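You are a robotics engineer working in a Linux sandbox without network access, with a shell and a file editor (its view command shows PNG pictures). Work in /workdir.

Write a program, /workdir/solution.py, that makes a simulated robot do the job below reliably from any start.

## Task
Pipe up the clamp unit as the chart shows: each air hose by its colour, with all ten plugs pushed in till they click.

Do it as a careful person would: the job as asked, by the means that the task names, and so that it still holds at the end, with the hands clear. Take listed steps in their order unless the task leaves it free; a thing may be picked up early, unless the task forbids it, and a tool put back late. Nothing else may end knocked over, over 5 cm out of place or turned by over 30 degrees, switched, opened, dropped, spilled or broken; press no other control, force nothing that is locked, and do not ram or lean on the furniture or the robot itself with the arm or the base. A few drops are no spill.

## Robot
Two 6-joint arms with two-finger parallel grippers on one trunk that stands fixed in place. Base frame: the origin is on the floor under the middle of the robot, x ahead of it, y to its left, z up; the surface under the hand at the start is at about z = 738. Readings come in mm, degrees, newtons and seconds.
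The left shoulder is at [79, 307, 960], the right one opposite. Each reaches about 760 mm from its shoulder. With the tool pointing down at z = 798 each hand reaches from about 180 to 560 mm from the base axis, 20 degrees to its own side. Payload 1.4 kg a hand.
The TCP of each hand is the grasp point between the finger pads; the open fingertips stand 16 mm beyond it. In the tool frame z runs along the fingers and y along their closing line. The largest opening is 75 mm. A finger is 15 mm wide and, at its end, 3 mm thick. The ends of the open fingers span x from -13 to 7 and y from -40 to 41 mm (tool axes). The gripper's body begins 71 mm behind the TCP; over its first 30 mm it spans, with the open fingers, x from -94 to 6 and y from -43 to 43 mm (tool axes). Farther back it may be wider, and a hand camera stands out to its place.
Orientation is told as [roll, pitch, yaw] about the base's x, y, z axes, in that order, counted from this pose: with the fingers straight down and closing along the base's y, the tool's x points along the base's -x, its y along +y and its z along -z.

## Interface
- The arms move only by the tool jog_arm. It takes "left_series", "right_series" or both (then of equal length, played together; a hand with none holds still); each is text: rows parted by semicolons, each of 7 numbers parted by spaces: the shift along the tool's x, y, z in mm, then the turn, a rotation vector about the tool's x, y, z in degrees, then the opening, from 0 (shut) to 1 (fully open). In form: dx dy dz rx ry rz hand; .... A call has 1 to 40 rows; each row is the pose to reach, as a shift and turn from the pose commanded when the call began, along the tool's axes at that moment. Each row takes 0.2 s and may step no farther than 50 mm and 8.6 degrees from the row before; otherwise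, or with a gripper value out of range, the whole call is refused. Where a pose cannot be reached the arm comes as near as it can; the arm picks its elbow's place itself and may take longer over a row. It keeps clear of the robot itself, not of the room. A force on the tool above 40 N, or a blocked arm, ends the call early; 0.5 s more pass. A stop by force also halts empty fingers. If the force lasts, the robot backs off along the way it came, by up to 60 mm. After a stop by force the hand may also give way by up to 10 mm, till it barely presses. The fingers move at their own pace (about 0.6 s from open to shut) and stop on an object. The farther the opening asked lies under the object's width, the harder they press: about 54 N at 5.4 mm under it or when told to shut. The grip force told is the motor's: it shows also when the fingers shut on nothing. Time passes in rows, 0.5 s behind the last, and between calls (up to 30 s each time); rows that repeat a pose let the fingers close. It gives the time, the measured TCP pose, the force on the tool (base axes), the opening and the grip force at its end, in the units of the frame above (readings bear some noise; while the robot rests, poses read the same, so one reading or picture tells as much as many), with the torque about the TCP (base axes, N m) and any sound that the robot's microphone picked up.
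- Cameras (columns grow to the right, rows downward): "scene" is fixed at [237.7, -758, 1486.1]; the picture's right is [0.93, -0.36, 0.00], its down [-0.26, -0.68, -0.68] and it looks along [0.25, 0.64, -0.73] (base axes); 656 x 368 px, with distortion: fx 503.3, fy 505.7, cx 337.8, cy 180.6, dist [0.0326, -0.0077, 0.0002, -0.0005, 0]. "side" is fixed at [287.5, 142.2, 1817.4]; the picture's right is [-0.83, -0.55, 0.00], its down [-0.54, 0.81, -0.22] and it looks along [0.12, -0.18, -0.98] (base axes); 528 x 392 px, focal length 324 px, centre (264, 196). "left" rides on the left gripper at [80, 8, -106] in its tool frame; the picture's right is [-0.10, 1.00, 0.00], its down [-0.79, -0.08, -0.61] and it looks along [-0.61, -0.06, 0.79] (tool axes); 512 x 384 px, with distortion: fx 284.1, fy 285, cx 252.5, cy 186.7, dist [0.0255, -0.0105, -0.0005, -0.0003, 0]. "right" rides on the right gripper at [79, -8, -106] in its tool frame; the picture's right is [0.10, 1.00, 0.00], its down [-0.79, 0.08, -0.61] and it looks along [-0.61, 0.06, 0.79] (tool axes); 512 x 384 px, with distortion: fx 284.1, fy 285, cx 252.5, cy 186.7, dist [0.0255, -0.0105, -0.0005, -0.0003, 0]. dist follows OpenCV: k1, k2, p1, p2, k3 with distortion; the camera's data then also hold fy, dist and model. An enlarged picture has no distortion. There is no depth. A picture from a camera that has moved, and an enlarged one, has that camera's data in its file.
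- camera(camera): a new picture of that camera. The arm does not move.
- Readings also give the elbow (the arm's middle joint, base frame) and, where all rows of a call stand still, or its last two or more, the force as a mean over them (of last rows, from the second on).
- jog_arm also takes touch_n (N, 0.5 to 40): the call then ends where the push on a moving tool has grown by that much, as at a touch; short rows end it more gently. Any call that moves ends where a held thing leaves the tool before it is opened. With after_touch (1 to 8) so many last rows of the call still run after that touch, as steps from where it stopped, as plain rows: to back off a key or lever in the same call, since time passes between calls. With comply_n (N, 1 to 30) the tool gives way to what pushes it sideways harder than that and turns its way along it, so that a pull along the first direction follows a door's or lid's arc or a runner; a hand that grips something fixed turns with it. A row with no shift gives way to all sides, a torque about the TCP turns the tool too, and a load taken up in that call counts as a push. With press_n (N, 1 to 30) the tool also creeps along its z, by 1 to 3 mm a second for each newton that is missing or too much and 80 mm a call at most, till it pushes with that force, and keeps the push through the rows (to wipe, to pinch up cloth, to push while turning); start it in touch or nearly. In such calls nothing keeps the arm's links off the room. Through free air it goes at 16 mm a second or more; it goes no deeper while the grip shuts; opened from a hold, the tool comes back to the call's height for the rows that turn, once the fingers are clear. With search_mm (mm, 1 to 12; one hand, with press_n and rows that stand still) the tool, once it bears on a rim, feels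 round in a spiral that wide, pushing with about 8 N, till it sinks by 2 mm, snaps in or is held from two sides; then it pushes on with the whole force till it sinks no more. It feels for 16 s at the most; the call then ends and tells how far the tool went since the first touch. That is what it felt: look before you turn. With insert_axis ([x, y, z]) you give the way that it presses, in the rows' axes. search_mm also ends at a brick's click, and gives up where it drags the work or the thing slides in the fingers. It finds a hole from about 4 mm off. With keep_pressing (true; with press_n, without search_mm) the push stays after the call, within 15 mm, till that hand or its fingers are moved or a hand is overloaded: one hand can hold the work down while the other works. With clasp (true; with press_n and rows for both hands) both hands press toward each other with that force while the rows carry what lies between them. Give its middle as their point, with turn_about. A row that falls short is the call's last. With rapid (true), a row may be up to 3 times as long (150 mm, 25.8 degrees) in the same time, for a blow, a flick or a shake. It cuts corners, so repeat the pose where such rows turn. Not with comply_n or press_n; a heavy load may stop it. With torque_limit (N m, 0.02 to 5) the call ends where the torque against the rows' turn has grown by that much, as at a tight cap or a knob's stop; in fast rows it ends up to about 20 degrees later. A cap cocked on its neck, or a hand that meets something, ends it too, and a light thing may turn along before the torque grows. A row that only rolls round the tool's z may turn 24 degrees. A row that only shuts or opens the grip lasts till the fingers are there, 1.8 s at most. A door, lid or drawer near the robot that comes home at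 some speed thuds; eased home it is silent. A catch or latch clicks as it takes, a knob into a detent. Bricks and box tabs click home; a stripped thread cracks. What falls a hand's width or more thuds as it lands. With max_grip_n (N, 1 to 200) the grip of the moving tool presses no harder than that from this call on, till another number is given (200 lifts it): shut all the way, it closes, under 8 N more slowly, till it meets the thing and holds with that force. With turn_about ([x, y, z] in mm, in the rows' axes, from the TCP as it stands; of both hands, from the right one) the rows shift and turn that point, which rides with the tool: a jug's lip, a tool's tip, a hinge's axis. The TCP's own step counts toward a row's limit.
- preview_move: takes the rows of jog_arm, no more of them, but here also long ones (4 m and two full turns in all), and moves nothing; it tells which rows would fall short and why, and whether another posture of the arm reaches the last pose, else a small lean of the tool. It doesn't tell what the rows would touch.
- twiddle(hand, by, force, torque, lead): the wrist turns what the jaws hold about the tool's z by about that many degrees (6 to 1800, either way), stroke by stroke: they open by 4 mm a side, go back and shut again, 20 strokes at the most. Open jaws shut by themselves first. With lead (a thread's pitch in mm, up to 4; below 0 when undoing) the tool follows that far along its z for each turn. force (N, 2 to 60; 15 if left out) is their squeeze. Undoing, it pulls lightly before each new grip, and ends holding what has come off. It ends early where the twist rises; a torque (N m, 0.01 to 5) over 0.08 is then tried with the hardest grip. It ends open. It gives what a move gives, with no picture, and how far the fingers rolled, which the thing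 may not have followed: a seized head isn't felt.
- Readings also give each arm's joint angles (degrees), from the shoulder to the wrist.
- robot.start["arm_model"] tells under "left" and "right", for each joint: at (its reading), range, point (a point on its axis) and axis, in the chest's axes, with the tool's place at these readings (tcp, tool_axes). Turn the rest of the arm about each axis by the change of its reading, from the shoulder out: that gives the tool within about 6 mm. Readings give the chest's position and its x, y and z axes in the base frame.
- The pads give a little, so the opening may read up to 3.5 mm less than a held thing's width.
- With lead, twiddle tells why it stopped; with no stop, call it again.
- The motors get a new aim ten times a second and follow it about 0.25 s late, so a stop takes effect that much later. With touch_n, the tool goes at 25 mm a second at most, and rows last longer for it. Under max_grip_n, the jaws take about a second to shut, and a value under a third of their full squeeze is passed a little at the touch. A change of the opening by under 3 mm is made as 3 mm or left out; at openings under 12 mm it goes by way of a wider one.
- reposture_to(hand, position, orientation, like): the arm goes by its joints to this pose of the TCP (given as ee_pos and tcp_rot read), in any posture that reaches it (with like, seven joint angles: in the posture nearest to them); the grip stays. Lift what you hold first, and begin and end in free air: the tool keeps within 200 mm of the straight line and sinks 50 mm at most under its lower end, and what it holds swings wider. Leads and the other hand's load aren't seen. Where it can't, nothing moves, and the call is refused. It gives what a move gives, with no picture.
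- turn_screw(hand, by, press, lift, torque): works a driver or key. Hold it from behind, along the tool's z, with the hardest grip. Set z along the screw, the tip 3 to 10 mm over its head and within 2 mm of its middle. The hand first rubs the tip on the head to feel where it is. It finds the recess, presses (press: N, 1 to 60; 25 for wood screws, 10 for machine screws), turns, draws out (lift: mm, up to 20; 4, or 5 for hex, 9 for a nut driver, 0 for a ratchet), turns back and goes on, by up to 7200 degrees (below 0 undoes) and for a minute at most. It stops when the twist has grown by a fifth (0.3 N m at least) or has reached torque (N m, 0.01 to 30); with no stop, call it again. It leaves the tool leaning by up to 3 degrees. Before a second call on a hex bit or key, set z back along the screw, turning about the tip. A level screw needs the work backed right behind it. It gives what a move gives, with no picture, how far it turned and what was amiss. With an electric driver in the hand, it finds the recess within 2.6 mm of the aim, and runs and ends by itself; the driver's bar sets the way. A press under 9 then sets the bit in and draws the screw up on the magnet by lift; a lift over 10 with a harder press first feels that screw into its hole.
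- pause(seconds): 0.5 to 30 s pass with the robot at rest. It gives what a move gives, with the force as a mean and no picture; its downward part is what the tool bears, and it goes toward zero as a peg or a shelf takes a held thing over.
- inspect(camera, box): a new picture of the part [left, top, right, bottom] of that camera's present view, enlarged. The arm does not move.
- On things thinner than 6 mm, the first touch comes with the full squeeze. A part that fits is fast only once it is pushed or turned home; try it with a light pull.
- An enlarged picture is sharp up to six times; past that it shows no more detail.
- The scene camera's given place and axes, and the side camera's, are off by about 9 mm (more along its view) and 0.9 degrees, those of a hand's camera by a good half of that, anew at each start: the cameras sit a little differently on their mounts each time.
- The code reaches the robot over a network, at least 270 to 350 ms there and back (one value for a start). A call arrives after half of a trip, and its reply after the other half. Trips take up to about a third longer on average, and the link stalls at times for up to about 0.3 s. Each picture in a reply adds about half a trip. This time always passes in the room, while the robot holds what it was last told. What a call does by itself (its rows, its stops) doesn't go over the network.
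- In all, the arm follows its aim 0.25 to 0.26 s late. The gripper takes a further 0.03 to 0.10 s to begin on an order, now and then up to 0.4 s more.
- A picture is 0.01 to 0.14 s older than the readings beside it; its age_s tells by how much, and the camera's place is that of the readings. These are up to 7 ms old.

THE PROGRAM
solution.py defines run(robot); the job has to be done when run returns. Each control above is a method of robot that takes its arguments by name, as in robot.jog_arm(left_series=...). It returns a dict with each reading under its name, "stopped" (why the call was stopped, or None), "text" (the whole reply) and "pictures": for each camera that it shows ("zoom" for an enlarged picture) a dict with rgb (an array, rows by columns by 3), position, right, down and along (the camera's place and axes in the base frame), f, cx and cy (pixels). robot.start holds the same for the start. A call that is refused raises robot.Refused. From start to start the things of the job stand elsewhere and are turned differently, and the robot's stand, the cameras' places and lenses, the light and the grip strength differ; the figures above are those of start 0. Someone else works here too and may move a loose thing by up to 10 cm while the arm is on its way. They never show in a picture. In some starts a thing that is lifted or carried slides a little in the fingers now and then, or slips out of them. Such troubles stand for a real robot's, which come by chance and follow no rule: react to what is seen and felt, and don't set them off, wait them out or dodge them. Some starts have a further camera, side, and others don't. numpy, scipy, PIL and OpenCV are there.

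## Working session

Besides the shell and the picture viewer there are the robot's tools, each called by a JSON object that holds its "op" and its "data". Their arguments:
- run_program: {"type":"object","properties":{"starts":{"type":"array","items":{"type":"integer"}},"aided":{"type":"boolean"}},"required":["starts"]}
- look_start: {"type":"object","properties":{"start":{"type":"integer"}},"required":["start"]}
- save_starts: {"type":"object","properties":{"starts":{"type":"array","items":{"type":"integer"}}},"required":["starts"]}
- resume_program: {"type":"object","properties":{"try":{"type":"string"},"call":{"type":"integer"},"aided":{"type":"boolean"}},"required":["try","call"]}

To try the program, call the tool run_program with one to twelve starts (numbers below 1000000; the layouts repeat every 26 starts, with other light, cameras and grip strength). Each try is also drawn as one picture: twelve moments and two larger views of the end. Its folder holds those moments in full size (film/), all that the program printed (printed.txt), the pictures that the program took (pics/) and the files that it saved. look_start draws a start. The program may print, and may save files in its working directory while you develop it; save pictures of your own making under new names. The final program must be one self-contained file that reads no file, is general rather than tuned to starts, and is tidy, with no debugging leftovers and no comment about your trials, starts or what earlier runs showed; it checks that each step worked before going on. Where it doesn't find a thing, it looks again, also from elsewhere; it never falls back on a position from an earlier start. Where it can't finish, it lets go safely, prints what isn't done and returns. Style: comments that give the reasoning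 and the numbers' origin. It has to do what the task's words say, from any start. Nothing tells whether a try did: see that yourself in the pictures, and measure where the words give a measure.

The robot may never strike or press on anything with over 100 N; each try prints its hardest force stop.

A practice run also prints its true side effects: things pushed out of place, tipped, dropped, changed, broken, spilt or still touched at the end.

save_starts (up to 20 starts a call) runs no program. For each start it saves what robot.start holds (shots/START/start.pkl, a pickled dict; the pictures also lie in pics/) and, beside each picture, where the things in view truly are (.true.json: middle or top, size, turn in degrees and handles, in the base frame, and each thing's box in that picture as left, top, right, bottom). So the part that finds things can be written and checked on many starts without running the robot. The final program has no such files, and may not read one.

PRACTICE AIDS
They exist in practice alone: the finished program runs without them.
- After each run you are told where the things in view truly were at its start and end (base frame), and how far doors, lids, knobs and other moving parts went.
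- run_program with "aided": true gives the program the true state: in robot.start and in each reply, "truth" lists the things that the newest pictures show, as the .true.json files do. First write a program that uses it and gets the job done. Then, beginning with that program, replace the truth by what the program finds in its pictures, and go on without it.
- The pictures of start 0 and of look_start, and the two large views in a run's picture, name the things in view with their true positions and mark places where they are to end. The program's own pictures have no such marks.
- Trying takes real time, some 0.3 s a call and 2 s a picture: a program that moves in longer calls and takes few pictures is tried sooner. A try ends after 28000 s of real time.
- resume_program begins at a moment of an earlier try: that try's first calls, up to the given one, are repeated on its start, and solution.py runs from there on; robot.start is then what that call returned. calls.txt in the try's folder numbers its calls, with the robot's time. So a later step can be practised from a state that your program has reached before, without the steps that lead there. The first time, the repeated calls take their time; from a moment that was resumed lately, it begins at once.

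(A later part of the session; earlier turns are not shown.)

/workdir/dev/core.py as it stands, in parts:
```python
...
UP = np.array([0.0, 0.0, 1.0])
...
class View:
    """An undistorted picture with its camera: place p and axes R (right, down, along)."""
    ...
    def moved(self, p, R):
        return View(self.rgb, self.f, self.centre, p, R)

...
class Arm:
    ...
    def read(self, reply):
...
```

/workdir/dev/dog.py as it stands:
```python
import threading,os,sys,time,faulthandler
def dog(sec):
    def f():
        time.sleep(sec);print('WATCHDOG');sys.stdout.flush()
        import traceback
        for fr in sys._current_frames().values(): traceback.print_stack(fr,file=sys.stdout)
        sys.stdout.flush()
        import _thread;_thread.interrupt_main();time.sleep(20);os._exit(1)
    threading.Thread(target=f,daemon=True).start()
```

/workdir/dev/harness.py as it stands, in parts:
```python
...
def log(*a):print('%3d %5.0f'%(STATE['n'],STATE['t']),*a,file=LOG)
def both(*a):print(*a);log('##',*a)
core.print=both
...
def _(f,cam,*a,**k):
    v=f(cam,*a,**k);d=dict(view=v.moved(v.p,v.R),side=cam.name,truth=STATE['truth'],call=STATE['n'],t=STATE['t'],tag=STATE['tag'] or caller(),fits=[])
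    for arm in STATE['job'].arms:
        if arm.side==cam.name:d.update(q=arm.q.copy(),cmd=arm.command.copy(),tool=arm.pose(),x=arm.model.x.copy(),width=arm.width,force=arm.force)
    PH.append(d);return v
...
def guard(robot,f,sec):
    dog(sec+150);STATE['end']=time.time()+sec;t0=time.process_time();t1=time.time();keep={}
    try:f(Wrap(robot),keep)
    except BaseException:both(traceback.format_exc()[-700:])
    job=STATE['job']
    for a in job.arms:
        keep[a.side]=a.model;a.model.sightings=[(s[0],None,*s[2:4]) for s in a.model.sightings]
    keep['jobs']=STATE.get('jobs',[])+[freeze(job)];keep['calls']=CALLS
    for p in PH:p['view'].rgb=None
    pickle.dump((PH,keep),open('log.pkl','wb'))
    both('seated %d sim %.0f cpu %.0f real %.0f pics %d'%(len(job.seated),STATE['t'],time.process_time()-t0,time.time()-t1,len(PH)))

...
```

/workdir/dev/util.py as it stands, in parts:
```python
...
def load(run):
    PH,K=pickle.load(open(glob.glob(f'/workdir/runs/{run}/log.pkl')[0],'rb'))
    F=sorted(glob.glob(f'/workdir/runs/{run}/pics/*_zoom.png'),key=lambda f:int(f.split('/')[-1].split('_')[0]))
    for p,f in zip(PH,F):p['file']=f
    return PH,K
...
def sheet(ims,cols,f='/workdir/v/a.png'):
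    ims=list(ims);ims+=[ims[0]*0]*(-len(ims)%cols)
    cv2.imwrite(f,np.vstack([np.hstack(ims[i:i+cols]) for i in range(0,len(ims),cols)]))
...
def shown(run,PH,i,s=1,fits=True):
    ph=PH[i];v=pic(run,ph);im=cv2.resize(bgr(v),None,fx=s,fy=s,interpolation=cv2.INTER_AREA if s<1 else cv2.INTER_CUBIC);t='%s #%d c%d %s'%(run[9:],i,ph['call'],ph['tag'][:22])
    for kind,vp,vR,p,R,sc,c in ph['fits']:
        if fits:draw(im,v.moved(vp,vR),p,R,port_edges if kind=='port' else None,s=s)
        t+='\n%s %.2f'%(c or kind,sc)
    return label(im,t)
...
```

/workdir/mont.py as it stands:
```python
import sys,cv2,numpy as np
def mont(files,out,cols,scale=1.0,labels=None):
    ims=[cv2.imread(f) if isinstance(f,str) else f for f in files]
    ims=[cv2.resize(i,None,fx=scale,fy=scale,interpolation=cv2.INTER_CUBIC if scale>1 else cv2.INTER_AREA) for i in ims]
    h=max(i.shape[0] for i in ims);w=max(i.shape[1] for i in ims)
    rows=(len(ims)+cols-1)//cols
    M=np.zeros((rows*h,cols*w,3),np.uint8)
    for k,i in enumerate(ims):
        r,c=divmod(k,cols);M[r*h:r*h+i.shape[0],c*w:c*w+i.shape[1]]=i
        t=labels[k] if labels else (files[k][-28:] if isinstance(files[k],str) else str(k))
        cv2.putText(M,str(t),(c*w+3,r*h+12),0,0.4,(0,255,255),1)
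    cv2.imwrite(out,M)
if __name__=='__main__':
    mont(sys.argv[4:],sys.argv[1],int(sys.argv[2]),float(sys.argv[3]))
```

```bash
cd /workdir; python3 - <<'E'
s=open('dev/harness.py').read()
s=s.replace("d=dict(view=v.moved(v.p,v.R),","d=dict(view=View(None,v.f,v.centre,v.p,v.R),")
s=s.replace("def both(*a):print(*a);log('##',*a)","def both(*a):log('##',*a)").replace("both('seated %d sim","print('seated %d sim").replace("both(traceback.format_exc()[-700:])","both(traceback.format_exc()[-900:] if time.time()<STATE['end'] else 'TIME UP');print(traceback.format_exc()[-80:].strip())")
open('dev/harness.py','w').write(s)
E
sed -n '/choose/,$p' runs/028_start0/trace.txt | cut -c1-150 | head -62
```

```text
 66   102  choose cost 9 short 0.5 [ 10.  74.  49.  62. 122. -78.] [ 158. -184.    8.]
 66   102 ## black hose to P, right arm
 67   124    move go<approach<plug_in 1 r [ 11.  70.  50.  68. 122. -76.] [ 144. -167.   54.] err [-8.3 -0.8 -3.5]
 68   124    look #42 p[ 160.7 -181.9    7.9] tilt 90 az -88 s0.82 in tool [-35.9  13.3  -9.1]
 69   128    move approach<plug_in<step 1 r [ 11.  72.  48.  64. 122. -77.] [ 160. -168.   38.] err [2.  2.9 3.1]
 71   128    look #44 p[ 160.5 -184.9    7.8] tilt 90 az -88 s0.92 in tool [-18.8  -3.4 -10.4]
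 72   132    creep [-1.1  2.2  0.  -1.7  0.  -0.3] err [ 2.1  1.5 -0.5]
 73   132    look #45 p[ 159.8 -185.2    7.7] tilt 90 az -89 s0.86 in tool [ 0.  -2.2 -1.5]
 75   134    hold #46 [-0.3  0.7 -1.6] slant 58.7 y 0.9 s0.73 w17.1
 76   137    move take<plug_in<step 1 r [ 10.  70.  47.  68. 122. -77.] [ 160. -177.   67.] err [-1.9 -0.8 -4.3]
 77   137    hold #47 [-0.4  0.7 -1.6] slant 58.9 y 0.7 s0.72 w16.8
 79   148    move go<carry<plug_in 1 r [ 37.  44.  72.  78. 142.  91.] [ 32.  16. 154.] err [-2.  -1.3 -4. ]
 80   151    move go<carry<plug_in 1 r [ 41.  38.  97.  59. 147. 102.] [ -9.   9. 104.] err [-2.5 -0.7 -4.1]
 82   151    hold #49 [-0.2  0.6 -1.6] slant 58.7 y 0.6 s0.69 w16.8
 83   155    move enter<plug_in<step 1 r [ 41.  40.  99.  55. 147. 102.] [-7. 10. 80.] err [-0.8  0.9  0.5]
 84   155    hold #50 [-0.1  0.6 -1.6] slant 58.6 y 0.5 s0.68 w16.8
 84   155    port [  1.2   0.1 -48.1] f0.75 TIP [-2.9 -0.1 57.4] lean [ 0.5 -0.2] F [ 0.7 -0.2  2.5]
 85   158    creep [0.  0.8 0.  0.  0.2 4.5] err [-0.9 -0.6 -0.2]
 86   158    hold #51 [-0.1  0.6 -1.6] slant 58.8 y 0.4 s0.69 w16.8
 86   158    port [  0.4  -2.3 -43.8] f0.81 TIP [-1.2  4.  48.8] lean [ 0.5 -3. ] F [ 1.8 -4.   1.2]
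 87   162    creep [0.  0.  0.  0.  0.  0.8] err [-0.4 -1.1  0.4]
 88   162    hold #52 [-0.2  0.6 -1.6] slant 58.6 y 0.4 s0.67 w16.8
 88   162    port [ -0.1  -1.5 -44. ] f0.82 TIP [ 0.   2.8 49.4] lean [ 0.3 -3. ] F [-0.6  1.5 -0.1]
 89   166    creep [ 0.   0.   0.   0.  -0.2  1.5] err [ 0.  -0.3 -0. ]
 90   166    hold #53 [-0.1  0.7 -1.6] slant 58.6 y 0.4 s0.67 w16.8
 90   166    port [  0.1  -3.2 -43.9] f0.81 TIP [-0.3  5.8 49. ] lean [ 0.3 -4.3] F [ 0.5 -0.6 -0.5]
 91   169    creep [0.  1.6 0.  0.  0.  0. ] err [0.9 0.6 2.1]
 92   171    press 4 True F [-0.5 -0.5  4.8] tip z -4.7 lean 3.3
 93   171    hold #54 [-0.3  0.6 -1.6] slant 58.6 y 0.4 s0.68 w16.8
 93   171    port [  0.2   0.  -35. ] f0.84 TIP [-0.7 -0.8 30.3] lean [ 0.6 -3.2] F [ 0.1 -0.7  4.8]
 94   174    press 8 True F [0.7 0.4 8.3] tip z -9.1 lean 3.3
 95   175    press 12 True F [ 0.7 -1.2 13.4] tip z -10.9 lean 3.2
 96   177    press 16 True F [ 0.6  0.4 19.1] tip z -12.3 lean 3.2
 97   179    press 20 True F [ 1.3  0.9 22.3] tip z -13.1 lean 3.1
 98   181    press 24 True F [ 1.3  0.5 26.7] tip z -15.7 lean 2.8
 99   182    press 28 True F [ 2.1  1.4 30.8] tip z -18.7 lean 2.4
100   184    press 32 True F [ 0.1 -2.7 35.8] tip z -19.9 lean 2.3
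101   186    press 36 True F [ 2.1  1.  39.9] tip z -20.4 lean 2.3
102   186    hold #55 [-0.3  0.6 -1.5] slant 58.5 y 0.5 s0.68 w16.8
102   186    port [  2.2   7.4 -17.9] f0.24 TIP [ -4.3 -14.7  -2.4] lean [ 1.2 -1.8] F [-0.1  1.8 39.9]
103   189   !call 103 jog_arm {'heard': 'snap'}
103   189    press 14 True F [-0.7  1.7 18.6] tip z -15.3 lean 2.9
104   191    press 4 True F [-1.1  0.3  6.9] tip z -13.9 lean 3.0
105   193    press 0 True F [-1.1  1.5  0.9] tip z -12.7 lean 2.8
105   193 ## the black plug did not click in port P
106   196    move put_back<plug_in<step 1 r [ 41.  44.  97.  55. 144. 108.] [-7.  9. 61.] err [  0.3   1.4 -37.6]
107   205 ##   !call 107 jog_arm {'stopped': 'stopped in row 40 (right hand): the force on the tool passed its limit at 40 N (the readings are from af
108   206    move go<put_back<plug_in 3 r [ 29.  61.  59.  79. 101. -18.] [ 1.  4. 67.] err [-154.2  169.1    8.7]
109   208 ## .py", line 1641, in run
    Job(robot).work()
    ~~~~~~~~~~~~~~~^^
  File "/workdir/dev/core.py", line 1637, in work
    self.step()
    ~~~~~~~~~^^
  File "/workdir/dev/core.py", line 1626, in step
    self.plug_in(option)
    ~~~~~~~~~~~~^^^^^^^^
  File "/workdir/dev/core.py", line 1614, in plug_in
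    self.put_back(grasp)
    ~~~~~~~~~~~~~^^^^^^^
  File "/workdir/dev/core.py", line 1589, in put_back
    self.go(arm, grasp.above, plug_balls(grasp.hold), pace=0.5)
```

```bash
cd /workdir; grep -B2 -A3 snap runs/028_start{3,12}/trace.txt -h | grep -v hold | cut -c1-130
```

```text
140   238    press 12 True F [0.6 5.2 9.1] tip z -10.1 lean 1.2
141   240    press 16 True F [ 1.4  3.2 14.3] tip z -13.0 lean 1.5
142   241   !call 142 jog_arm {'heard': 'snap'}
142   241    press 20 True F [ 2.8  2.5 15.9] tip z -18.6 lean 1.9
143   241    port [  5.4  -1.1 -19.6] f0.38 TIP [-10.7   5.7   1. ] lean [ 1.5 -1. ] F [ 2.7 -2.3 15.9]
--
198   318    press 8 True F [ 2.  -1.8  6.8] tip z -10.4 lean 2.2
199   320    press 12 True F [ 1.5 -0.9 12.7] tip z -13.9 lean 2.6
200   322   !call 200 jog_arm {'heard': 'snap'}
200   322    press 16 True F [ 1.1 -1.6 14.5] tip z -21.2 lean 3.2
201   322    port [  0.3 -87.9 -17.1] f0.21 TIP [-6.3 82.2 -4.2] lean [1.7 2.7] F [ 1.8  0.3 14.5]
--
251   404    press 8 True F [1.5 0.8 7.1] tip z -8.7 lean 1.8
252   406    press 12 True F [ 1.7 -0.4 14.3] tip z -10.9 lean 2.1
253   408   !call 253 jog_arm {'heard': 'snap'}
253   408    press 16 True F [ 1.2  1.2 16.2] tip z -15.9 lean 2.5
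254   408    port [ 24.6 -40.2 -25.7] f0.50 TIP [-28.3  39.8   9.9] lean [ 1.5 -2. ] F [-0.   1.5 16.2]
--
295   473    press 8 True F [ 2.1 -2.7  7.2] tip z -9.8 lean 1.5
296   474    press 12 True F [ 1.7 -2.1 12.9] tip z -13.0 lean 1.7
297   476   !call 297 jog_arm {'heard': 'snap'}
297   476    press 16 True F [ 1.5 -1.3 15.8] tip z -20.6 lean 2.4
298   476    port [  96.1 -119.6  -17.6] f0.25 TIP [-102.   113.9   -3.1] lean [3.  1.3] F [ 1.6  0.7 15.8]
--
339   548    press 12 True F [ 0.5  1.8 13.8] tip z -12.1 lean 3.3
340   550    press 16 True F [-1.4 -1.9 19.9] tip z -13.2 lean 3.3
341   552   !call 341 jog_arm {'heard': 'snap'}
341   552    press 20 True F [ 0.8 -1.2 22.3] tip z -17.4 lean 3.3
342   552    port [ 43.6 -82.2 -21.1] f0.28 TIP [-47.3  81.5   3.9] lean [ 0.4 -2.4] F [ 1.  -0.8 22.3]
--
382   616    press 8 True F [ 1.3 -1.4  9.3] tip z -10.1 lean 1.6
383   618    press 12 True F [ 1.4 -0.6 13.9] tip z -12.5 lean 1.8
384   620   !call 384 jog_arm {'heard': 'snap'}
384   620    press 16 True F [ 1.3 -0.4 18. ] tip z -17.8 lean 2.0
385   620    port [245.1 -46.2 -20.5] f0.24 TIP [-248.    46.     2.8] lean [ 1.6 -1.3] F [ 0.2  1.  18. ]
--
185   289    press 8 True F [ 2.5 -1.1  8.6] tip z -9.8 lean 3.0
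186   291    press 12 True F [-0.2  2.7 13.2] tip z -13.0 lean 3.5
187   293   !call 187 jog_arm {'heard': 'snap'}
187   293    press 16 True F [ 0.7 -0.1 16.9] tip z -18.8 lean 3.8
188   293    port [ 21.4  43.  -17.5] f0.36 TIP [-27.4 -42.1  -1.5] lean [ 3.  -3.2] F [ 0.4 -0.3 16.9]
--
238   360    press 8 True F [-4.6 -0.6  8.4] tip z -10.4 lean 1.7
239   362    press 12 True F [-2.8  0.  13.2] tip z -11.9 lean 1.4
240   364   !call 240 jog_arm {'heard': 'snap'}
240   364    press 16 True F [-0.2  1.1 15.5] tip z -16.9 lean 1.3
241   364    port [151.1  36.3 -18.3] f0.42 TIP [-152.   -35.7    1.4] lean [0.6 1.3] F [ 1.2  0.1 15.5]
--
355   563    press 8 True F [ 1.5 -0.8  9. ] tip z -12.2 lean 1.2
356   565    press 12 True F [ 2.   0.6 14.2] tip z -15.6 lean 1.6
357   567   !call 357 jog_arm {'heard': 'snap'}
357   567    press 16 True F [ 2.   0.4 15.9] tip z -22.1 lean 1.8
358   567    port [  8.9 -46.3 -17.9] f0.49 TIP [-15.8  48.5  -4.2] lean [1.5 1.1] F [ 1.7  0.4 15.9]
```

```bash
cd /workdir; sed -n '/yellow hose drawn/,$p' runs/028_start3/trace.txt | grep -v "port \[" | cut -c1-150 | head -34; echo; grep -E "##|choose|survey " runs/028_start12/trace.txt | sed -n '6,30p' | cut -c1-150; cd dev; cat > film.py <<'E'
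from util import *
run=sys.argv[1];PH,K=load(run);a,b=int(sys.argv[2]),int(sys.argv[3]);pat=sys.argv[4].split(',') if len(sys.argv)>4 else ['film'];W=int(sys.argv[5]) if len(sys.argv)>5 else 400
I=[i for i,p in enumerate(PH) if a<=p['call']<=b and any(p['tag'].startswith(x) for x in pat)];ims=[]
for i in I[:16]:
    w=cv2.imread(PH[i]['file']).shape[1];ims.append(shown(run,PH,i,W/w))
h=max(i.shape[0] for i in ims)
sheet([cv2.copyMakeBorder(i,0,h-i.shape[0],0,0,0) for i in ims],min(len(ims),1240//W));print(len(I))
E
python3 film.py 028_start12 0 400 "film choose,film carr"
```

```text
399   635 ## yellow hose drawn nearer, right arm
400   646    move go<fetch<step 1 r [22. 69. 46. 40. 87. 84.] [264. 109.  47.] err [-4.3  1.7 -2.9]
401   648    move fetch<step<work 1 r [21. 73. 46. 35. 86. 84.] [274. 105.  20.] err [ 4.4  5.6 20. ]
402   656    move fetch<step<work 8 r [31. 65. 45. 67. 88. 84.] [137. 118.  58.] err [ 2.5 -4.9 -3.5]
403   660    move go<park<survey 1 r [-12. -27. 111.  64.  90.   0.] [ -12. -262.  311.] err [ 3.6 -0.4 11. ]
422   660  survey yellow ['p[209.7 269.    9.4] tilt 87 az 61 s0.86', 'p[151.3 -43.3   8.7] tilt 90 az -85 s0.76']
423   660  choose cost 20 short 0.0 [ 32.  69.  61.  44. 126. -96.] [210. 269.   8.]
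423   660 ## yellow hose to 3, left arm
424   680    move go<approach<plug_in 1 l [ 34.  64.  61.  49. 125. -94.] [201. 249.  57.] err [ 1.7 -3.3  0.4]
425   680    look #258 p[210.3 269.4   8.2] tilt 90 az 63 s0.93 in tool [-37.8   3.8 -15.8]
426   683    move approach<plug_in<step 1 l [ 33.  69.  56.  51. 124. -94.] [204. 259.  36.] err [-0.9 -0.   2.2]
428   683    look #260 p[210.4 271.1   7.8] tilt 90 az 63 s0.91 in tool [-17.3   0.2  -7. ]
429   687    creep [-0.7  2.1  0.  -2.3  0.  -0.5] err [-1.9  1.2 -1.2]
430   687    look #261 p[210.2 268.1   8.1] tilt 90 az 63 s0.90 in tool [ 1.4 -4.4  2.8]
431   690    creep [ 0.4  0.   0.  -0.9  0.5 -0.2] err [-0.   0.4  0.6]
432   690    look #262 p[210.5 267.9   8.8] tilt 90 az 63 s0.89 in tool [ 0.3 -0.8  0.4]
434   692    hold #263 [ 0.2 -0.2  0.3] slant 53.6 y -0.8 s0.75 w17.1
435   696    move take<plug_in<step 1 l [ 32.  66.  55.  56. 125. -94.] [207. 265.  64.] err [-0.3  1.5 -5.3]
436   696    hold #264 [ 0.1 -0.2  0.2] slant 53.8 y -0.6 s0.77 w16.9
437   705    move go<carry<plug_in 3 l [ 51.  52.  45.  57.  62. -19.] [ 29. -62. 182.] err [-2.   1.7 -8. ]
438   711    move go<carry<plug_in 3 l [ 53.  29. 113. -14.  63. -19.] [ -6. -34. 105.] err [-3.6  1.8 -2.4]
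440   711    hold #266 [ 0.  -0.2  0.2] slant 54.4 y -0.3 s0.75 w16.9
441   715    move enter<plug_in<step 1 l [ 52.  32. 115. -22.  64. -19.] [  4. -42.  92.] err [ 6.7 -6.8 13.5]
442   715    hold #267 [-2.2  0.2  3.2] slant 94.1 y -1.4 s0.45 w16.9
443   719    creep [ 0.   4.6  0.  -4.8 -2.6  0. ] err [ 6.  -3.9 17.2]
444   719    hold #268 [-2.9 -0.2  0.6] slant 91.1 y -3.5 s0.36 w16.9
445   722    creep [0.  1.3 0.  0.8 0.  3.1] err [ 5.5 -3.6 13.6]
446   722    hold #269 [-1.3 -0.4  2.3] slant 95.0 y -4.3 s0.36 w16.9
447   726    creep [ 0.   2.1  0.   0.  -1.7 -1.3] err [ 6.8 -2.1 16.8]
448   726    hold #270 [0.7 0.5 0.7] slant 94.2 y -4.2 s0.38 w16.9
449   729    creep [ 0.   2.4  0.  -1.2 -1.5  0. ] err [ 6.1 -0.3 16.3]
450   729    hold #271 [-0.3  0.6  0.9] slant 98.2 y -4.8 s0.40 w16.9
451   732    creep [ 0.   2.5  0.  -1.2 -1.8  0. ] err [ 6.3 -0.1 17.1]
452   732    hold #272 [0.5 0.5 0.3] slant 93.8 y -4.1 s0.38 w16.9

 69   106  choose cost 48 short -1.0 [ 30.  73.  46.  29.  92. -87.] [189. -72.   0.]
 69   106 ## black hose drawn nearer, left arm
 73   141    move go<park<survey 1 l [-11. -26. 111.  65.  90.   0.] [-177.  253.  296.] err [-0.7 -2.2  6.5]
 88   141  survey black ['p[162.7  96.8   8.1] tilt 90 az 74 s0.80', 'p[ 159.3 -219.6    8.2] tilt 90 az -76 s0.79']
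 89   141  choose cost 34 short -1.0 [19. 77. 45.  9. 87. 87.] [ 246. -122.    0.]
 89   141 ## red hose drawn nearer, right arm
 93   173    move go<park<survey 1 r [-12. -26. 112.  65.  90.   0.] [-191. -435.  287.] err [-1.9 -0.6  1.7]
117   173  survey red ['p[204.7  33.7   8.6] tilt 90 az 66 s0.88', 'p[ 157.4 -280.     8.4] tilt 90 az -83 s0.86']
118   173  choose cost 45 short -1.0 [ 4. 75. 45. 21. 87. 85.] [268. 104.   0.]
118   173 ## yellow hose drawn nearer, left arm
123   211    move go<park<survey 1 l [-12. -26. 112.  66.  90.  -0.] [-180.  257.  296.] err [-3.4  1.8  6.3]
155   211  survey yellow ['p[204.9 -23.7   8.8] tilt 91 az -74 s0.91', 'p[173.1 295.    8.4] tilt 90 az 85 s0.83']
156   211  choose cost 10 short 2.1 [  4.  77.  41.  52. 122. -91.] [173. 295.   8.]
156   211 ## yellow hose to 3, left arm
194   308    move go<park<survey 1 l [-12. -26. 112.  65.  90.   0.] [-177.  252.  294.] err [-0.4 -2.8  4.2]
215   308  survey yellow ['p[ 185.5 -181.2   19.9] tilt 44 az -33 s0.67']
216   308  choose cost 6 short 0.0 [  17.   70.   43.   43.   65. -103.] [ 186. -181.   20.]
216   308 ## yellow hose to FEED A, right arm
247   380    move go<park<survey 1 r [-12. -26. 112.  65.  90.  -0.] [-189. -435.  290.] err [-0.1  0.3  4.6]
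260   380  survey yellow []
261   380  choose cost 48 short 6.9 [ 27.  77.  39.  50. 126. -63.] [ 156. -281.    8.]
261   380 ## red hose to 2, right arm
299   464 ##   !call 299 jog_arm {'stopped': 'stopped in row 6 (right hand): the arm was blocked; the commanded pose is now the measured one'}
304   472 ## the red plug did not click in port 2
311   500    move go<park<survey 3 r [-12. -26. 112.  65.  90.   0.] [-189. -434.  291.] err [0.  0.8 6.5]
12
```

View /workdir/v/a.png

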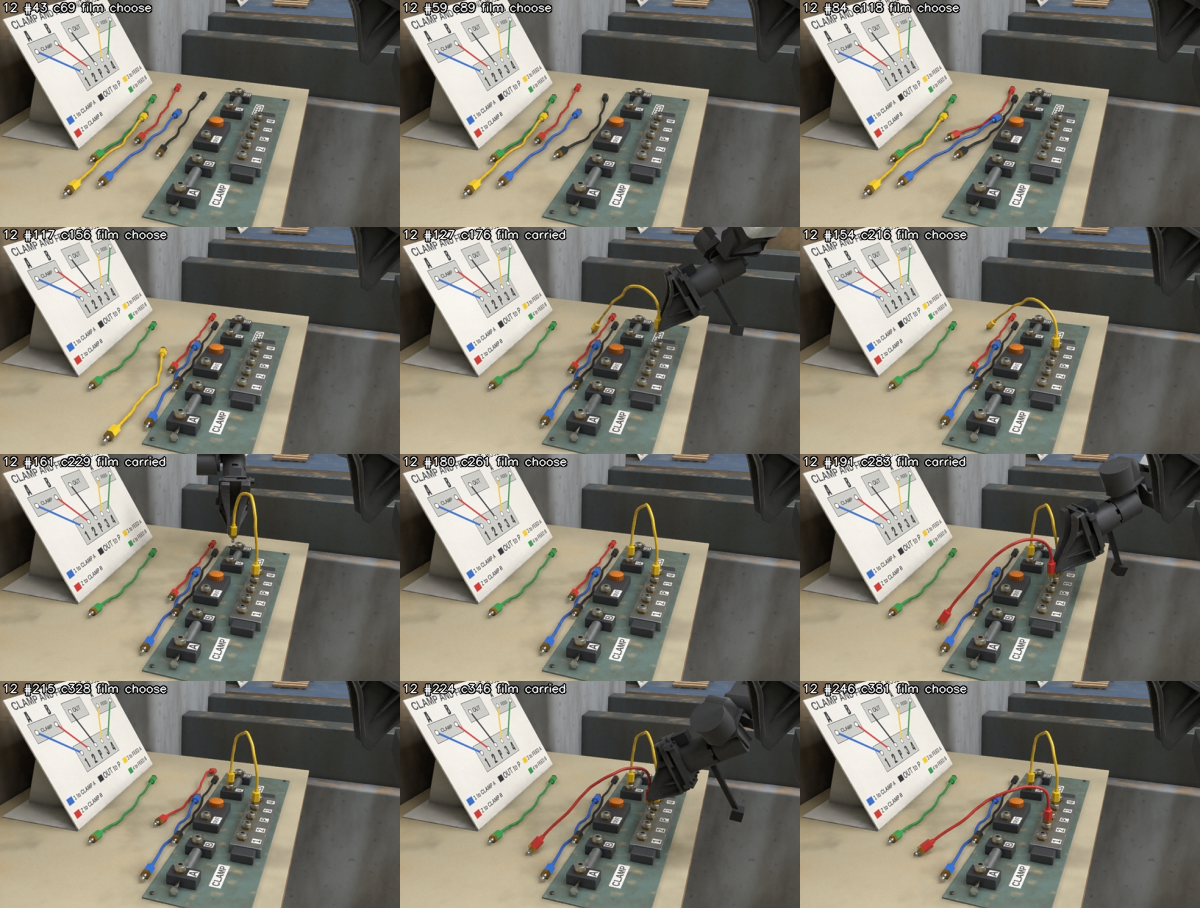

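```bash
cd /workdir && ls . src dev runs | head -120 && wc -l src/*.py
```

```text
.:
build.py
dev
mont.py
pics
runs
shots
solution.py
src
start0
v

dev:
V.pkl
__pycache__
armfit.py
armfit2.py
armfit3.py
ba0.py
ba1.pkl
ba1.py
ba2.pkl
ba2.py
boards.pkl
cal.pkl
core.py
dog.py
film.py
harness.py
kin.py
pl_far.pkl
pl_near.pkl
rig.py
show.py
sol_full.py
t_board.py
t_boards.py
t_cal.py
t_em.py
t_em2.py
t_plug.py
t_port.py
t_room.py
t_self.py
t_self2.py
t_self3.py
t_shape.py
t_side.py
t_top.py
util.py

runs:
003_start0
004_start0
005_start0
006_start0
007_start0
008_start0
008_start4
009_start0
010_start0
011_start0
012_start0
013_start0
014_start0
015_start0
016_start0
017_start28
017_start33
017_start36
017_start39
017_start40
017_start43
017_start47
017_start50
019_start0
019_start12
019_start3
020_start17
020_start4
021_start17
022_start0
023_start0
024_start17
025_start17
026_start17
027_start17
028_start0
028_start12
028_start3

src:
a_head.py
b_kin.py
c_view.py
d_plug.py
e_arm.py
f_world.py
g_plan.py
h_job.py
   91 src/a_head.py
   69 src/b_kin.py
  183 src/c_view.py
  272 src/d_plug.py
  209 src/e_arm.py
  237 src/f_world.py
  131 src/g_plan.py
  449 src/h_job.py
 1641 total
```

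```bash
cd /workdir && cat src/a_head.py src/b_kin.py src/c_view.py
```

```text
"""Pipe up the clamp unit: five air hoses, ten push-in plugs.

Each arm first calibrates its joints and its hand camera against the labels and
port holes of the unit. All further work is done in the unit's own frame. A plug
is taken from the side, so that the hand camera sees its nipple in profile; it is
measured in the fingers, set into its port by eye and pushed until it snaps in.

Lengths are in mm, angles in degrees and forces in N, unless a comment says otherwise.
"""
import functools
import itertools

import cv2
import numpy as np
from scipy.optimize import least_squares
from scipy.spatial.transform import Rotation

# ---------------------------------------------------------------------------
# The unit. Its frame has the origin on the table under port P, x away from the
# robot, y to the left and z up. The sizes were measured by photogrammetry.
# ---------------------------------------------------------------------------
PORTS = {"1": (0, 92), "2": (0, 46), "P": (0, 0), "3": (0, -46), "4": (0, -92),
         "CLAMP A": (75, 235), "CLAMP B": (75, 135), "OUT": (87, 35),
         "FEED A": (75, -135), "FEED B": (75, -235)}
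PORT_TOP, BLOCK_TOP, PLATE_TOP = 38.3, 25.1, 4.1
KNOB = (82, -36, 35.6)

# What the chart says, the port of the back row first.
CHART = {"black": ("OUT", "P"), "red": ("CLAMP B", "2"), "blue": ("CLAMP A", "1"),
         "yellow": ("FEED A", "3"), "green": ("FEED B", "4")}

# White labels: centre, then half the size along x and y.
LABELS = ([((-27, y, BLOCK_TOP), (8.5, 8)) for y in (92, 46, 0, -46, -92)]
          + [((52.5, y, BLOCK_TOP), (8.5, 8)) for y in (235, 135, -135, -235)]
          + [((64.5, 35, BLOCK_TOP), (8.5, 15))]
          + [((17, y, PLATE_TOP), (10, 35)) for y in (195, -195)])
HOLE_RADIUS = 4.3

UP = np.array([0.0, 0.0, 1.0])


def port_top(name):
    return np.array([*PORTS[name], PORT_TOP])


# ---------------------------------------------------------------------------
# Small geometry. Everything takes stacks of vectors or matrices as well.
# ---------------------------------------------------------------------------
def norm(v):
    return np.linalg.norm(v, axis=-1)


def unit(v):
    v = np.asarray(v, float)
    return v / np.maximum(norm(v), 1e-9)[..., None]


def apply(R, v):
    return np.einsum("...ij,...j->...i", R, v)


def turn(vector):
    """Rotation matrix of a rotation vector in degrees."""
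    vector = np.asarray(vector, float)
    flat = Rotation.from_rotvec(vector.reshape(-1, 3), degrees=True).as_matrix()
    return flat.reshape(vector.shape + (3,))


def turn_vector(R):
    return Rotation.from_matrix(R).as_rotvec(degrees=True)


def about(axis, angle):
    """Rotation matrix about the coordinate axis 0, 1 or 2; the angle is in radians."""
    c, s = np.cos(angle), np.sin(angle)
    i, j = (axis + 1) % 3, (axis + 2) % 3
    R = np.zeros(np.shape(angle) + (3, 3))
    R[..., axis, axis] = 1
    R[..., i, i], R[..., i, j], R[..., j, i], R[..., j, j] = c, -s, s, c
    return R


def angle_between(a, b):
    return np.degrees(np.arccos(np.clip(np.sum(unit(a) * unit(b), -1), -1, 1)))


def grid(*axes):
    """All combinations of the given values, one flat array for each axis."""
    return [a.ravel().astype(float) for a in np.meshgrid(*axes, indexing="ij")]


# ---------------------------------------------------------------------------
# Kinematics in the base frame. The lengths and ranges are those of arm_model.
# ---------------------------------------------------------------------------
BASE_AXIS = np.array([60.0, -300.0, 960.2])        # right arm; the left one is its mirror image
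SHOULDER, UPPER_ARM, FOREARM, WRIST = 20.0, 264.0, np.array([-60.0, 0, 245.0]), 74.2
HAND = np.array([44.0, 0, 166.1])
JOINT_LOW = np.array([-148, -88, 2, -88, 2, -118.0])
JOINT_HIGH = np.array([173, 118, 175, 88, 178, 118.0])
TOOL_DOWN = np.diag([-1.0, 1.0, -1.0])              # the tool's axes at roll = pitch = yaw = 0


def forward(sign, q):
    """TCP, tool axes, and a point on and the direction of each joint's axis.

    sign is 1 for the right arm and -1 for the left one."""
    a = np.moveaxis(np.radians(q), -1, 0)
    R1 = about(2, sign * a[0])
    R2, R3, R4 = (R1 @ about(1, angle) for angle in np.cumsum(a[1:4], 0))
    R5 = R4 @ about(0, sign * (a[4] - np.pi / 2))
    R6 = R5 @ about(2, sign * a[5])
    base = np.broadcast_to(BASE_AXIS * [1, sign, 1], R1.shape[:-1])
    shoulder = base + SHOULDER * R1[..., 0]
    elbow = shoulder + UPPER_ARM * R2[..., 2]
    wrist = elbow + R3 @ FOREARM
    knuckle = wrist + WRIST * R4[..., 2]
    points = np.stack([base, shoulder, elbow, wrist, knuckle, knuckle], -2)
    axes = np.stack([sign * R1[..., 2], R1[..., 1], R1[..., 1], R1[..., 1],
                     sign * R5[..., 0], sign * R6[..., 2]], -2)
    return knuckle + R6 @ HAND, R6, points, axes


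def inverse(sign, p, R):
    """Joint angles with the elbow up; not a number where the pose is out of reach."""
    w = p - R @ HAND - BASE_AXIS * [1, sign, 1]
    azimuth = np.arctan2(w[..., 1], w[..., 0])
    M = about(2, -azimuth) @ R
    pitch = np.arctan2(M[..., 0, 2], M[..., 2, 2]) % (2 * np.pi)
    swing = -np.arcsin(np.clip(M[..., 1, 2], -1, 1))
    N = about(0, -swing) @ about(1, -pitch) @ M
    roll = np.arctan2(N[..., 1, 0], N[..., 0, 0])
    out = np.hypot(w[..., 0], w[..., 1]) - SHOULDER - WRIST * np.sin(pitch)
    high = w[..., 2] - WRIST * np.cos(pitch)
    fore, crook = norm(FOREARM), np.arctan2(-FOREARM[0], FOREARM[2])
    cosine = (out ** 2 + high ** 2 - UPPER_ARM ** 2 - fore ** 2) / (2 * UPPER_ARM * fore)
    bend = np.arccos(np.where(abs(cosine) <= 1, cosine, np.nan))
    lift = np.arctan2(out, high) - np.arctan2(fore * np.sin(bend), UPPER_ARM + fore * np.cos(bend))
    return np.degrees(np.stack([sign * azimuth, lift, bend + crook, pitch - lift - bend - crook,
                                sign * swing + np.pi / 2, sign * roll], -1))


def levers(sign, q, point):
    """How a point of the tool moves with each joint, in mm per radian (6 x 3)."""
    p, R, points, axes = forward(sign, q)
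    return np.cross(axes, (p + R @ point)[..., None, :] - points)


def gravity_torque(sign, q):
    """Torque of the arm's own weight at each joint in N m, from rough link masses in kg."""
    _, R, points, axes = forward(sign, q)
    shoulder, elbow, wrist, knuckle = (points[..., i, :] for i in range(1, 5))
    links = [(1.5, (shoulder + elbow) / 2), (1.0, (elbow + wrist) / 2), (0.5, knuckle),
             (0.4, knuckle + 35 * R[..., 2]), (0.7, knuckle + R @ np.array([12.0, 0, 95]))]
    torque = np.zeros(np.shape(q))
    for link, (mass, centre) in enumerate(links, 2):
        moment = np.cross(centre[..., None, :] - points, -9.81e-3 * mass * UP)
        torque[..., :link] += np.sum(moment * axes, -1)[..., :link]
    return torque


# ---------------------------------------------------------------------------
# Pictures, and finding the unit in them.
# ---------------------------------------------------------------------------
class View:
    """An undistorted picture with its camera: place p and axes R (right, down, along)."""

    def __init__(self, rgb, f, centre, p, R):
        self.rgb, self.f, self.centre, self.p, self.R = rgb, f, np.asarray(centre, float), p, R
        self.tints = {}

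    def smooth(self):
        return blur(self.rgb, 0.7)

    def moved(self, p, R):
        return View(self.rgb, self.f, self.centre, p, R)

    def project(self, points):
        local = (points - self.p) @ self.R
        return self.centre + self.f * local[..., :2] / np.maximum(local[..., 2:], 1.0)

    def ray(self, pixel):
        offset = (np.asarray(pixel, float) - self.centre) / self.f
        return unit(offset @ self.R[:, :2].T + self.R[:, 2])

    def shows(self, pixel, margin=0):
        size = np.array(self.rgb.shape[1::-1]) - 1
        return np.all((pixel >= margin) & (pixel <= size - margin), -1)

    def top_view(self, image, centre, half, step):
        """The image as seen from straight above on the level plane through centre."""
        xs, ys = (np.arange(-round(h / step), round(h / step) + 1) * step for h in half)
        points = np.stack(np.broadcast_arrays(xs[:, None], ys, 0.0), -1) + centre
        pixels = self.project(points)
        return lookup(image, pixels), points, self.shows(pixels)


class Camera:
    """Takes enlarged pictures, which come without distortion. As made, it is posed in the base frame."""

    def __init__(self, robot, name):
        picture = robot.start["pictures"].get(name) or robot.camera(camera=name)["pictures"][name]
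        self.robot, self.name = robot, name
        self.size = np.array(picture["rgb"].shape[1::-1], float)
        self.f, self.centre = picture["f"], [picture["cx"], picture["cy"]]
        self.p = np.array(picture["position"], float)
        self.R = turn(turn_vector(np.column_stack([picture["right"], picture["down"], picture["along"]])))

    def photo(self, target=None, span=None):
        """The whole picture, or the part that shows span mm round the target."""
        box = np.r_[0, 0, self.size]
        if target is not None:
            depth = max((target - self.p) @ self.R[:, 2], 50)
            size = self.size * np.clip(span * self.f / depth / self.size[1], 1 / 6, 1)
            middle = View(None, self.f, self.centre, self.p, self.R).project(target)
            corner = np.clip(middle - size / 2, 0, self.size - size)
            box = np.r_[corner, corner + size]
        picture = self.robot.inspect(camera=self.name, box=[int(round(b)) for b in box])["pictures"]["zoom"]
        return View(np.ascontiguousarray(picture["rgb"]), picture["f"],
                    [picture["cx"] - 0.5, picture["cy"] - 0.5], self.p, self.R)


def lookup(image, pixels):
    """Bilinear samples of an image at an array of pixel places of any shape."""
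    flat = pixels.reshape(-1, 2).astype(np.float32)
    padded = np.resize(flat, (len(flat) // 256 + 1, 256, 2))    # remap wants a small 2D map
    values = cv2.remap(image, padded, None, cv2.INTER_LINEAR, borderMode=cv2.BORDER_REPLICATE)
    return values.reshape(-1, *image.shape[2:])[:len(flat)].reshape(pixels.shape[:-1] + image.shape[2:])


def blur(image, sigma):
    return cv2.GaussianBlur(image.astype(np.float32), (0, 0), sigma)


def disc(radius):
    size = 2 * max(1, int(round(radius))) + 1
    return cv2.getStructuringElement(cv2.MORPH_ELLIPSE, (size, size))


def find_marks(view, reach):
    """Labels and port holes within reach mm of where the view expects them: points, pixels."""
    step = 0.5
    grey = view.rgb.min(2).astype(np.float32)
    marks = [(np.array(c, float), np.array(h, float), False) for c, h in LABELS]
    marks += [(port_top(name), np.full(2, HOLE_RADIUS), True) for name in PORTS]
    points, pixels = [], []
    for centre, half, is_hole in marks:
        sight = view.p - centre
        if unit(sight)[2] < 0.4 or not view.shows(view.project(centre + np.outer([1, -1], [*half, 0])), 6).all():
            continue
        border = np.round(half) + (2 if is_hole else 3)
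        x, y = np.meshgrid(*(np.arange(-b, b + step, step) for b in border), indexing="ij")
        patch = view.top_view(grey, centre, border + reach, step)[0]
        if is_hole:
            pattern = np.clip((np.hypot(x, y) - HOLE_RADIUS) / step + 0.5, 0, 1)
        else:                                       # wipe out the writing, leaving a white box
            pattern = np.clip(np.minimum(half[0] - abs(x), half[1] - abs(y)) / step + 0.5, 0, 1)
            patch = cv2.morphologyEx(patch, cv2.MORPH_CLOSE, disc(2 / step))
        pattern = blur(pattern, max(0.6, 0.6 * norm(sight) / view.f / step))
        match = cv2.matchTemplate(patch, pattern, cv2.TM_CCOEFF_NORMED)
        i, j = np.unravel_index(match.argmax(), match.shape)
        if match[i, j] < 0.75 or min(i, j) == 0 or max(i, j) == len(match) - 1:
            continue
        shift = np.array([i + vertex(*match[i - 1:i + 2, j]), j + vertex(*match[i, j - 1:j + 2])]) * step - reach
        points.append(centre)
        pixels.append(view.project(centre + [*shift, 0]))
    return np.reshape(points, (-1, 3)), np.reshape(pixels, (-1, 2))


def vertex(before, peak, after):
    """Offset of the top of a parabola through three neighbouring samples."""
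    return 0.5 * (after - before) / np.maximum(2 * peak - before - after, 1e-9)


def resect(view, points, pixels):
    """Move the camera so that the points fall on the pixels. Gives the view and each miss in mm.

    The camera's height and tilt are known to some 15 mm and 4 degrees even before calibration."""
    scale = norm(points - view.p)[:, None] / view.f

    def posed(x):
        return view.moved(view.p + x[:3], turn(x[3:]) @ view.R)

    def residual(x):
        return np.r_[((posed(x).project(points) - pixels) * scale).ravel(), x / [60, 60, 30, 8, 8, 20]]

    fit = least_squares(residual, np.zeros(6), loss="soft_l1", max_nfev=30)
    return posed(fit.x), norm(fit.fun[:-6].reshape(-1, 2))


def sight_marks(view, reach):
    """The view posed on the marks that it shows within reach mm, with their points and pixels; or None."""
    for reach in (reach, 4, 2):
        points, pixels = find_marks(view, reach)
        if len(points) < 5:
            return None
        view, miss = resect(view, points, pixels)
    good = miss < 0.4 + 0.4 * norm(points - view.p) / view.f
    return (view, points[good], pixels[good]) if good.sum() >= 5 else None


def find_unit(view, table):
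    """The same view posed in the unit's frame, or None. It comes posed in the base frame.

    Dark signs on white are picked out in a top view. Each pair of them is tried as a pair
    of the unit's labels, and the best guesses are checked on label edges and port holes."""
    step = 1.5
    grey = view.rgb.min(2).astype(np.float32)
    top, places, seen = view.top_view(grey, np.array([450, 0, table + BLOCK_TOP]), (380, 750), step)
    wiped = cv2.morphologyEx(top, cv2.MORPH_CLOSE, disc(4.5 / step))
    white = blur(wiped, 3 / step)
    signs = (blur(wiped - top, 3 / step) + 0.5 * (white - blur(wiped, 10 / step))) * white * seen
    peaks = np.argwhere((signs == cv2.dilate(signs, disc(12 / step))) & (signs > 0))
    peaks = peaks[np.argsort(-signs[tuple(peaks.T)])[:90]]
    if len(peaks) < 4:
        return None
    spots = places[tuple(peaks.T)]
    found = spots[:, 0] + 1j * spots[:, 1]           # complex numbers make turning a product
    labels = np.array([centre for centre, _ in LABELS[:10]])
    model = labels[:, 0] + 1j * labels[:, 1]
    guesses = []
    for a, b in ((0, 2), (1, 3), (2, 4), (0, 4), (0, 6), (4, 7), (5, 6), (7, 8), (6, 7)):
        factor = (found[None] - found[:, None]) / (model[b] - model[a])
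        i, j = np.nonzero((abs(abs(factor) - 1) < 0.2) & (abs(np.angle(factor)) < 1.35))
        guesses.append(found[i, None] + factor[i, j, None] * (model - model[a]))
    guesses = np.concatenate(guesses)
    gaps = abs(guesses[:, :, None] - found)
    best, best_count = None, 7                       # eight marks do not line up by chance
    for k in np.argsort(-np.exp(-(gaps.min(2) / 8) ** 2).sum(1))[:12]:
        hit = gaps[k].min(1) < 12
        factor = (guesses[k, 0] - guesses[k, 4]) / (model[0] - model[4])
        origin = guesses[k, 2] - factor * model[2]
        back = about(2, -np.angle(factor))
        posed = view.moved(back @ (view.p - [origin.real, origin.imag, table]), back @ view.R)
        posed = resect(posed, labels[hit], view.project(spots[gaps[k].argmin(1)[hit]]))[0]
        sighting = sight_marks(posed, 8)
        if sighting and len(sighting[1]) > best_count:
            best, best_count = sighting[0], len(sighting[1])
        if best_count >= 16:
            break
    return best
```

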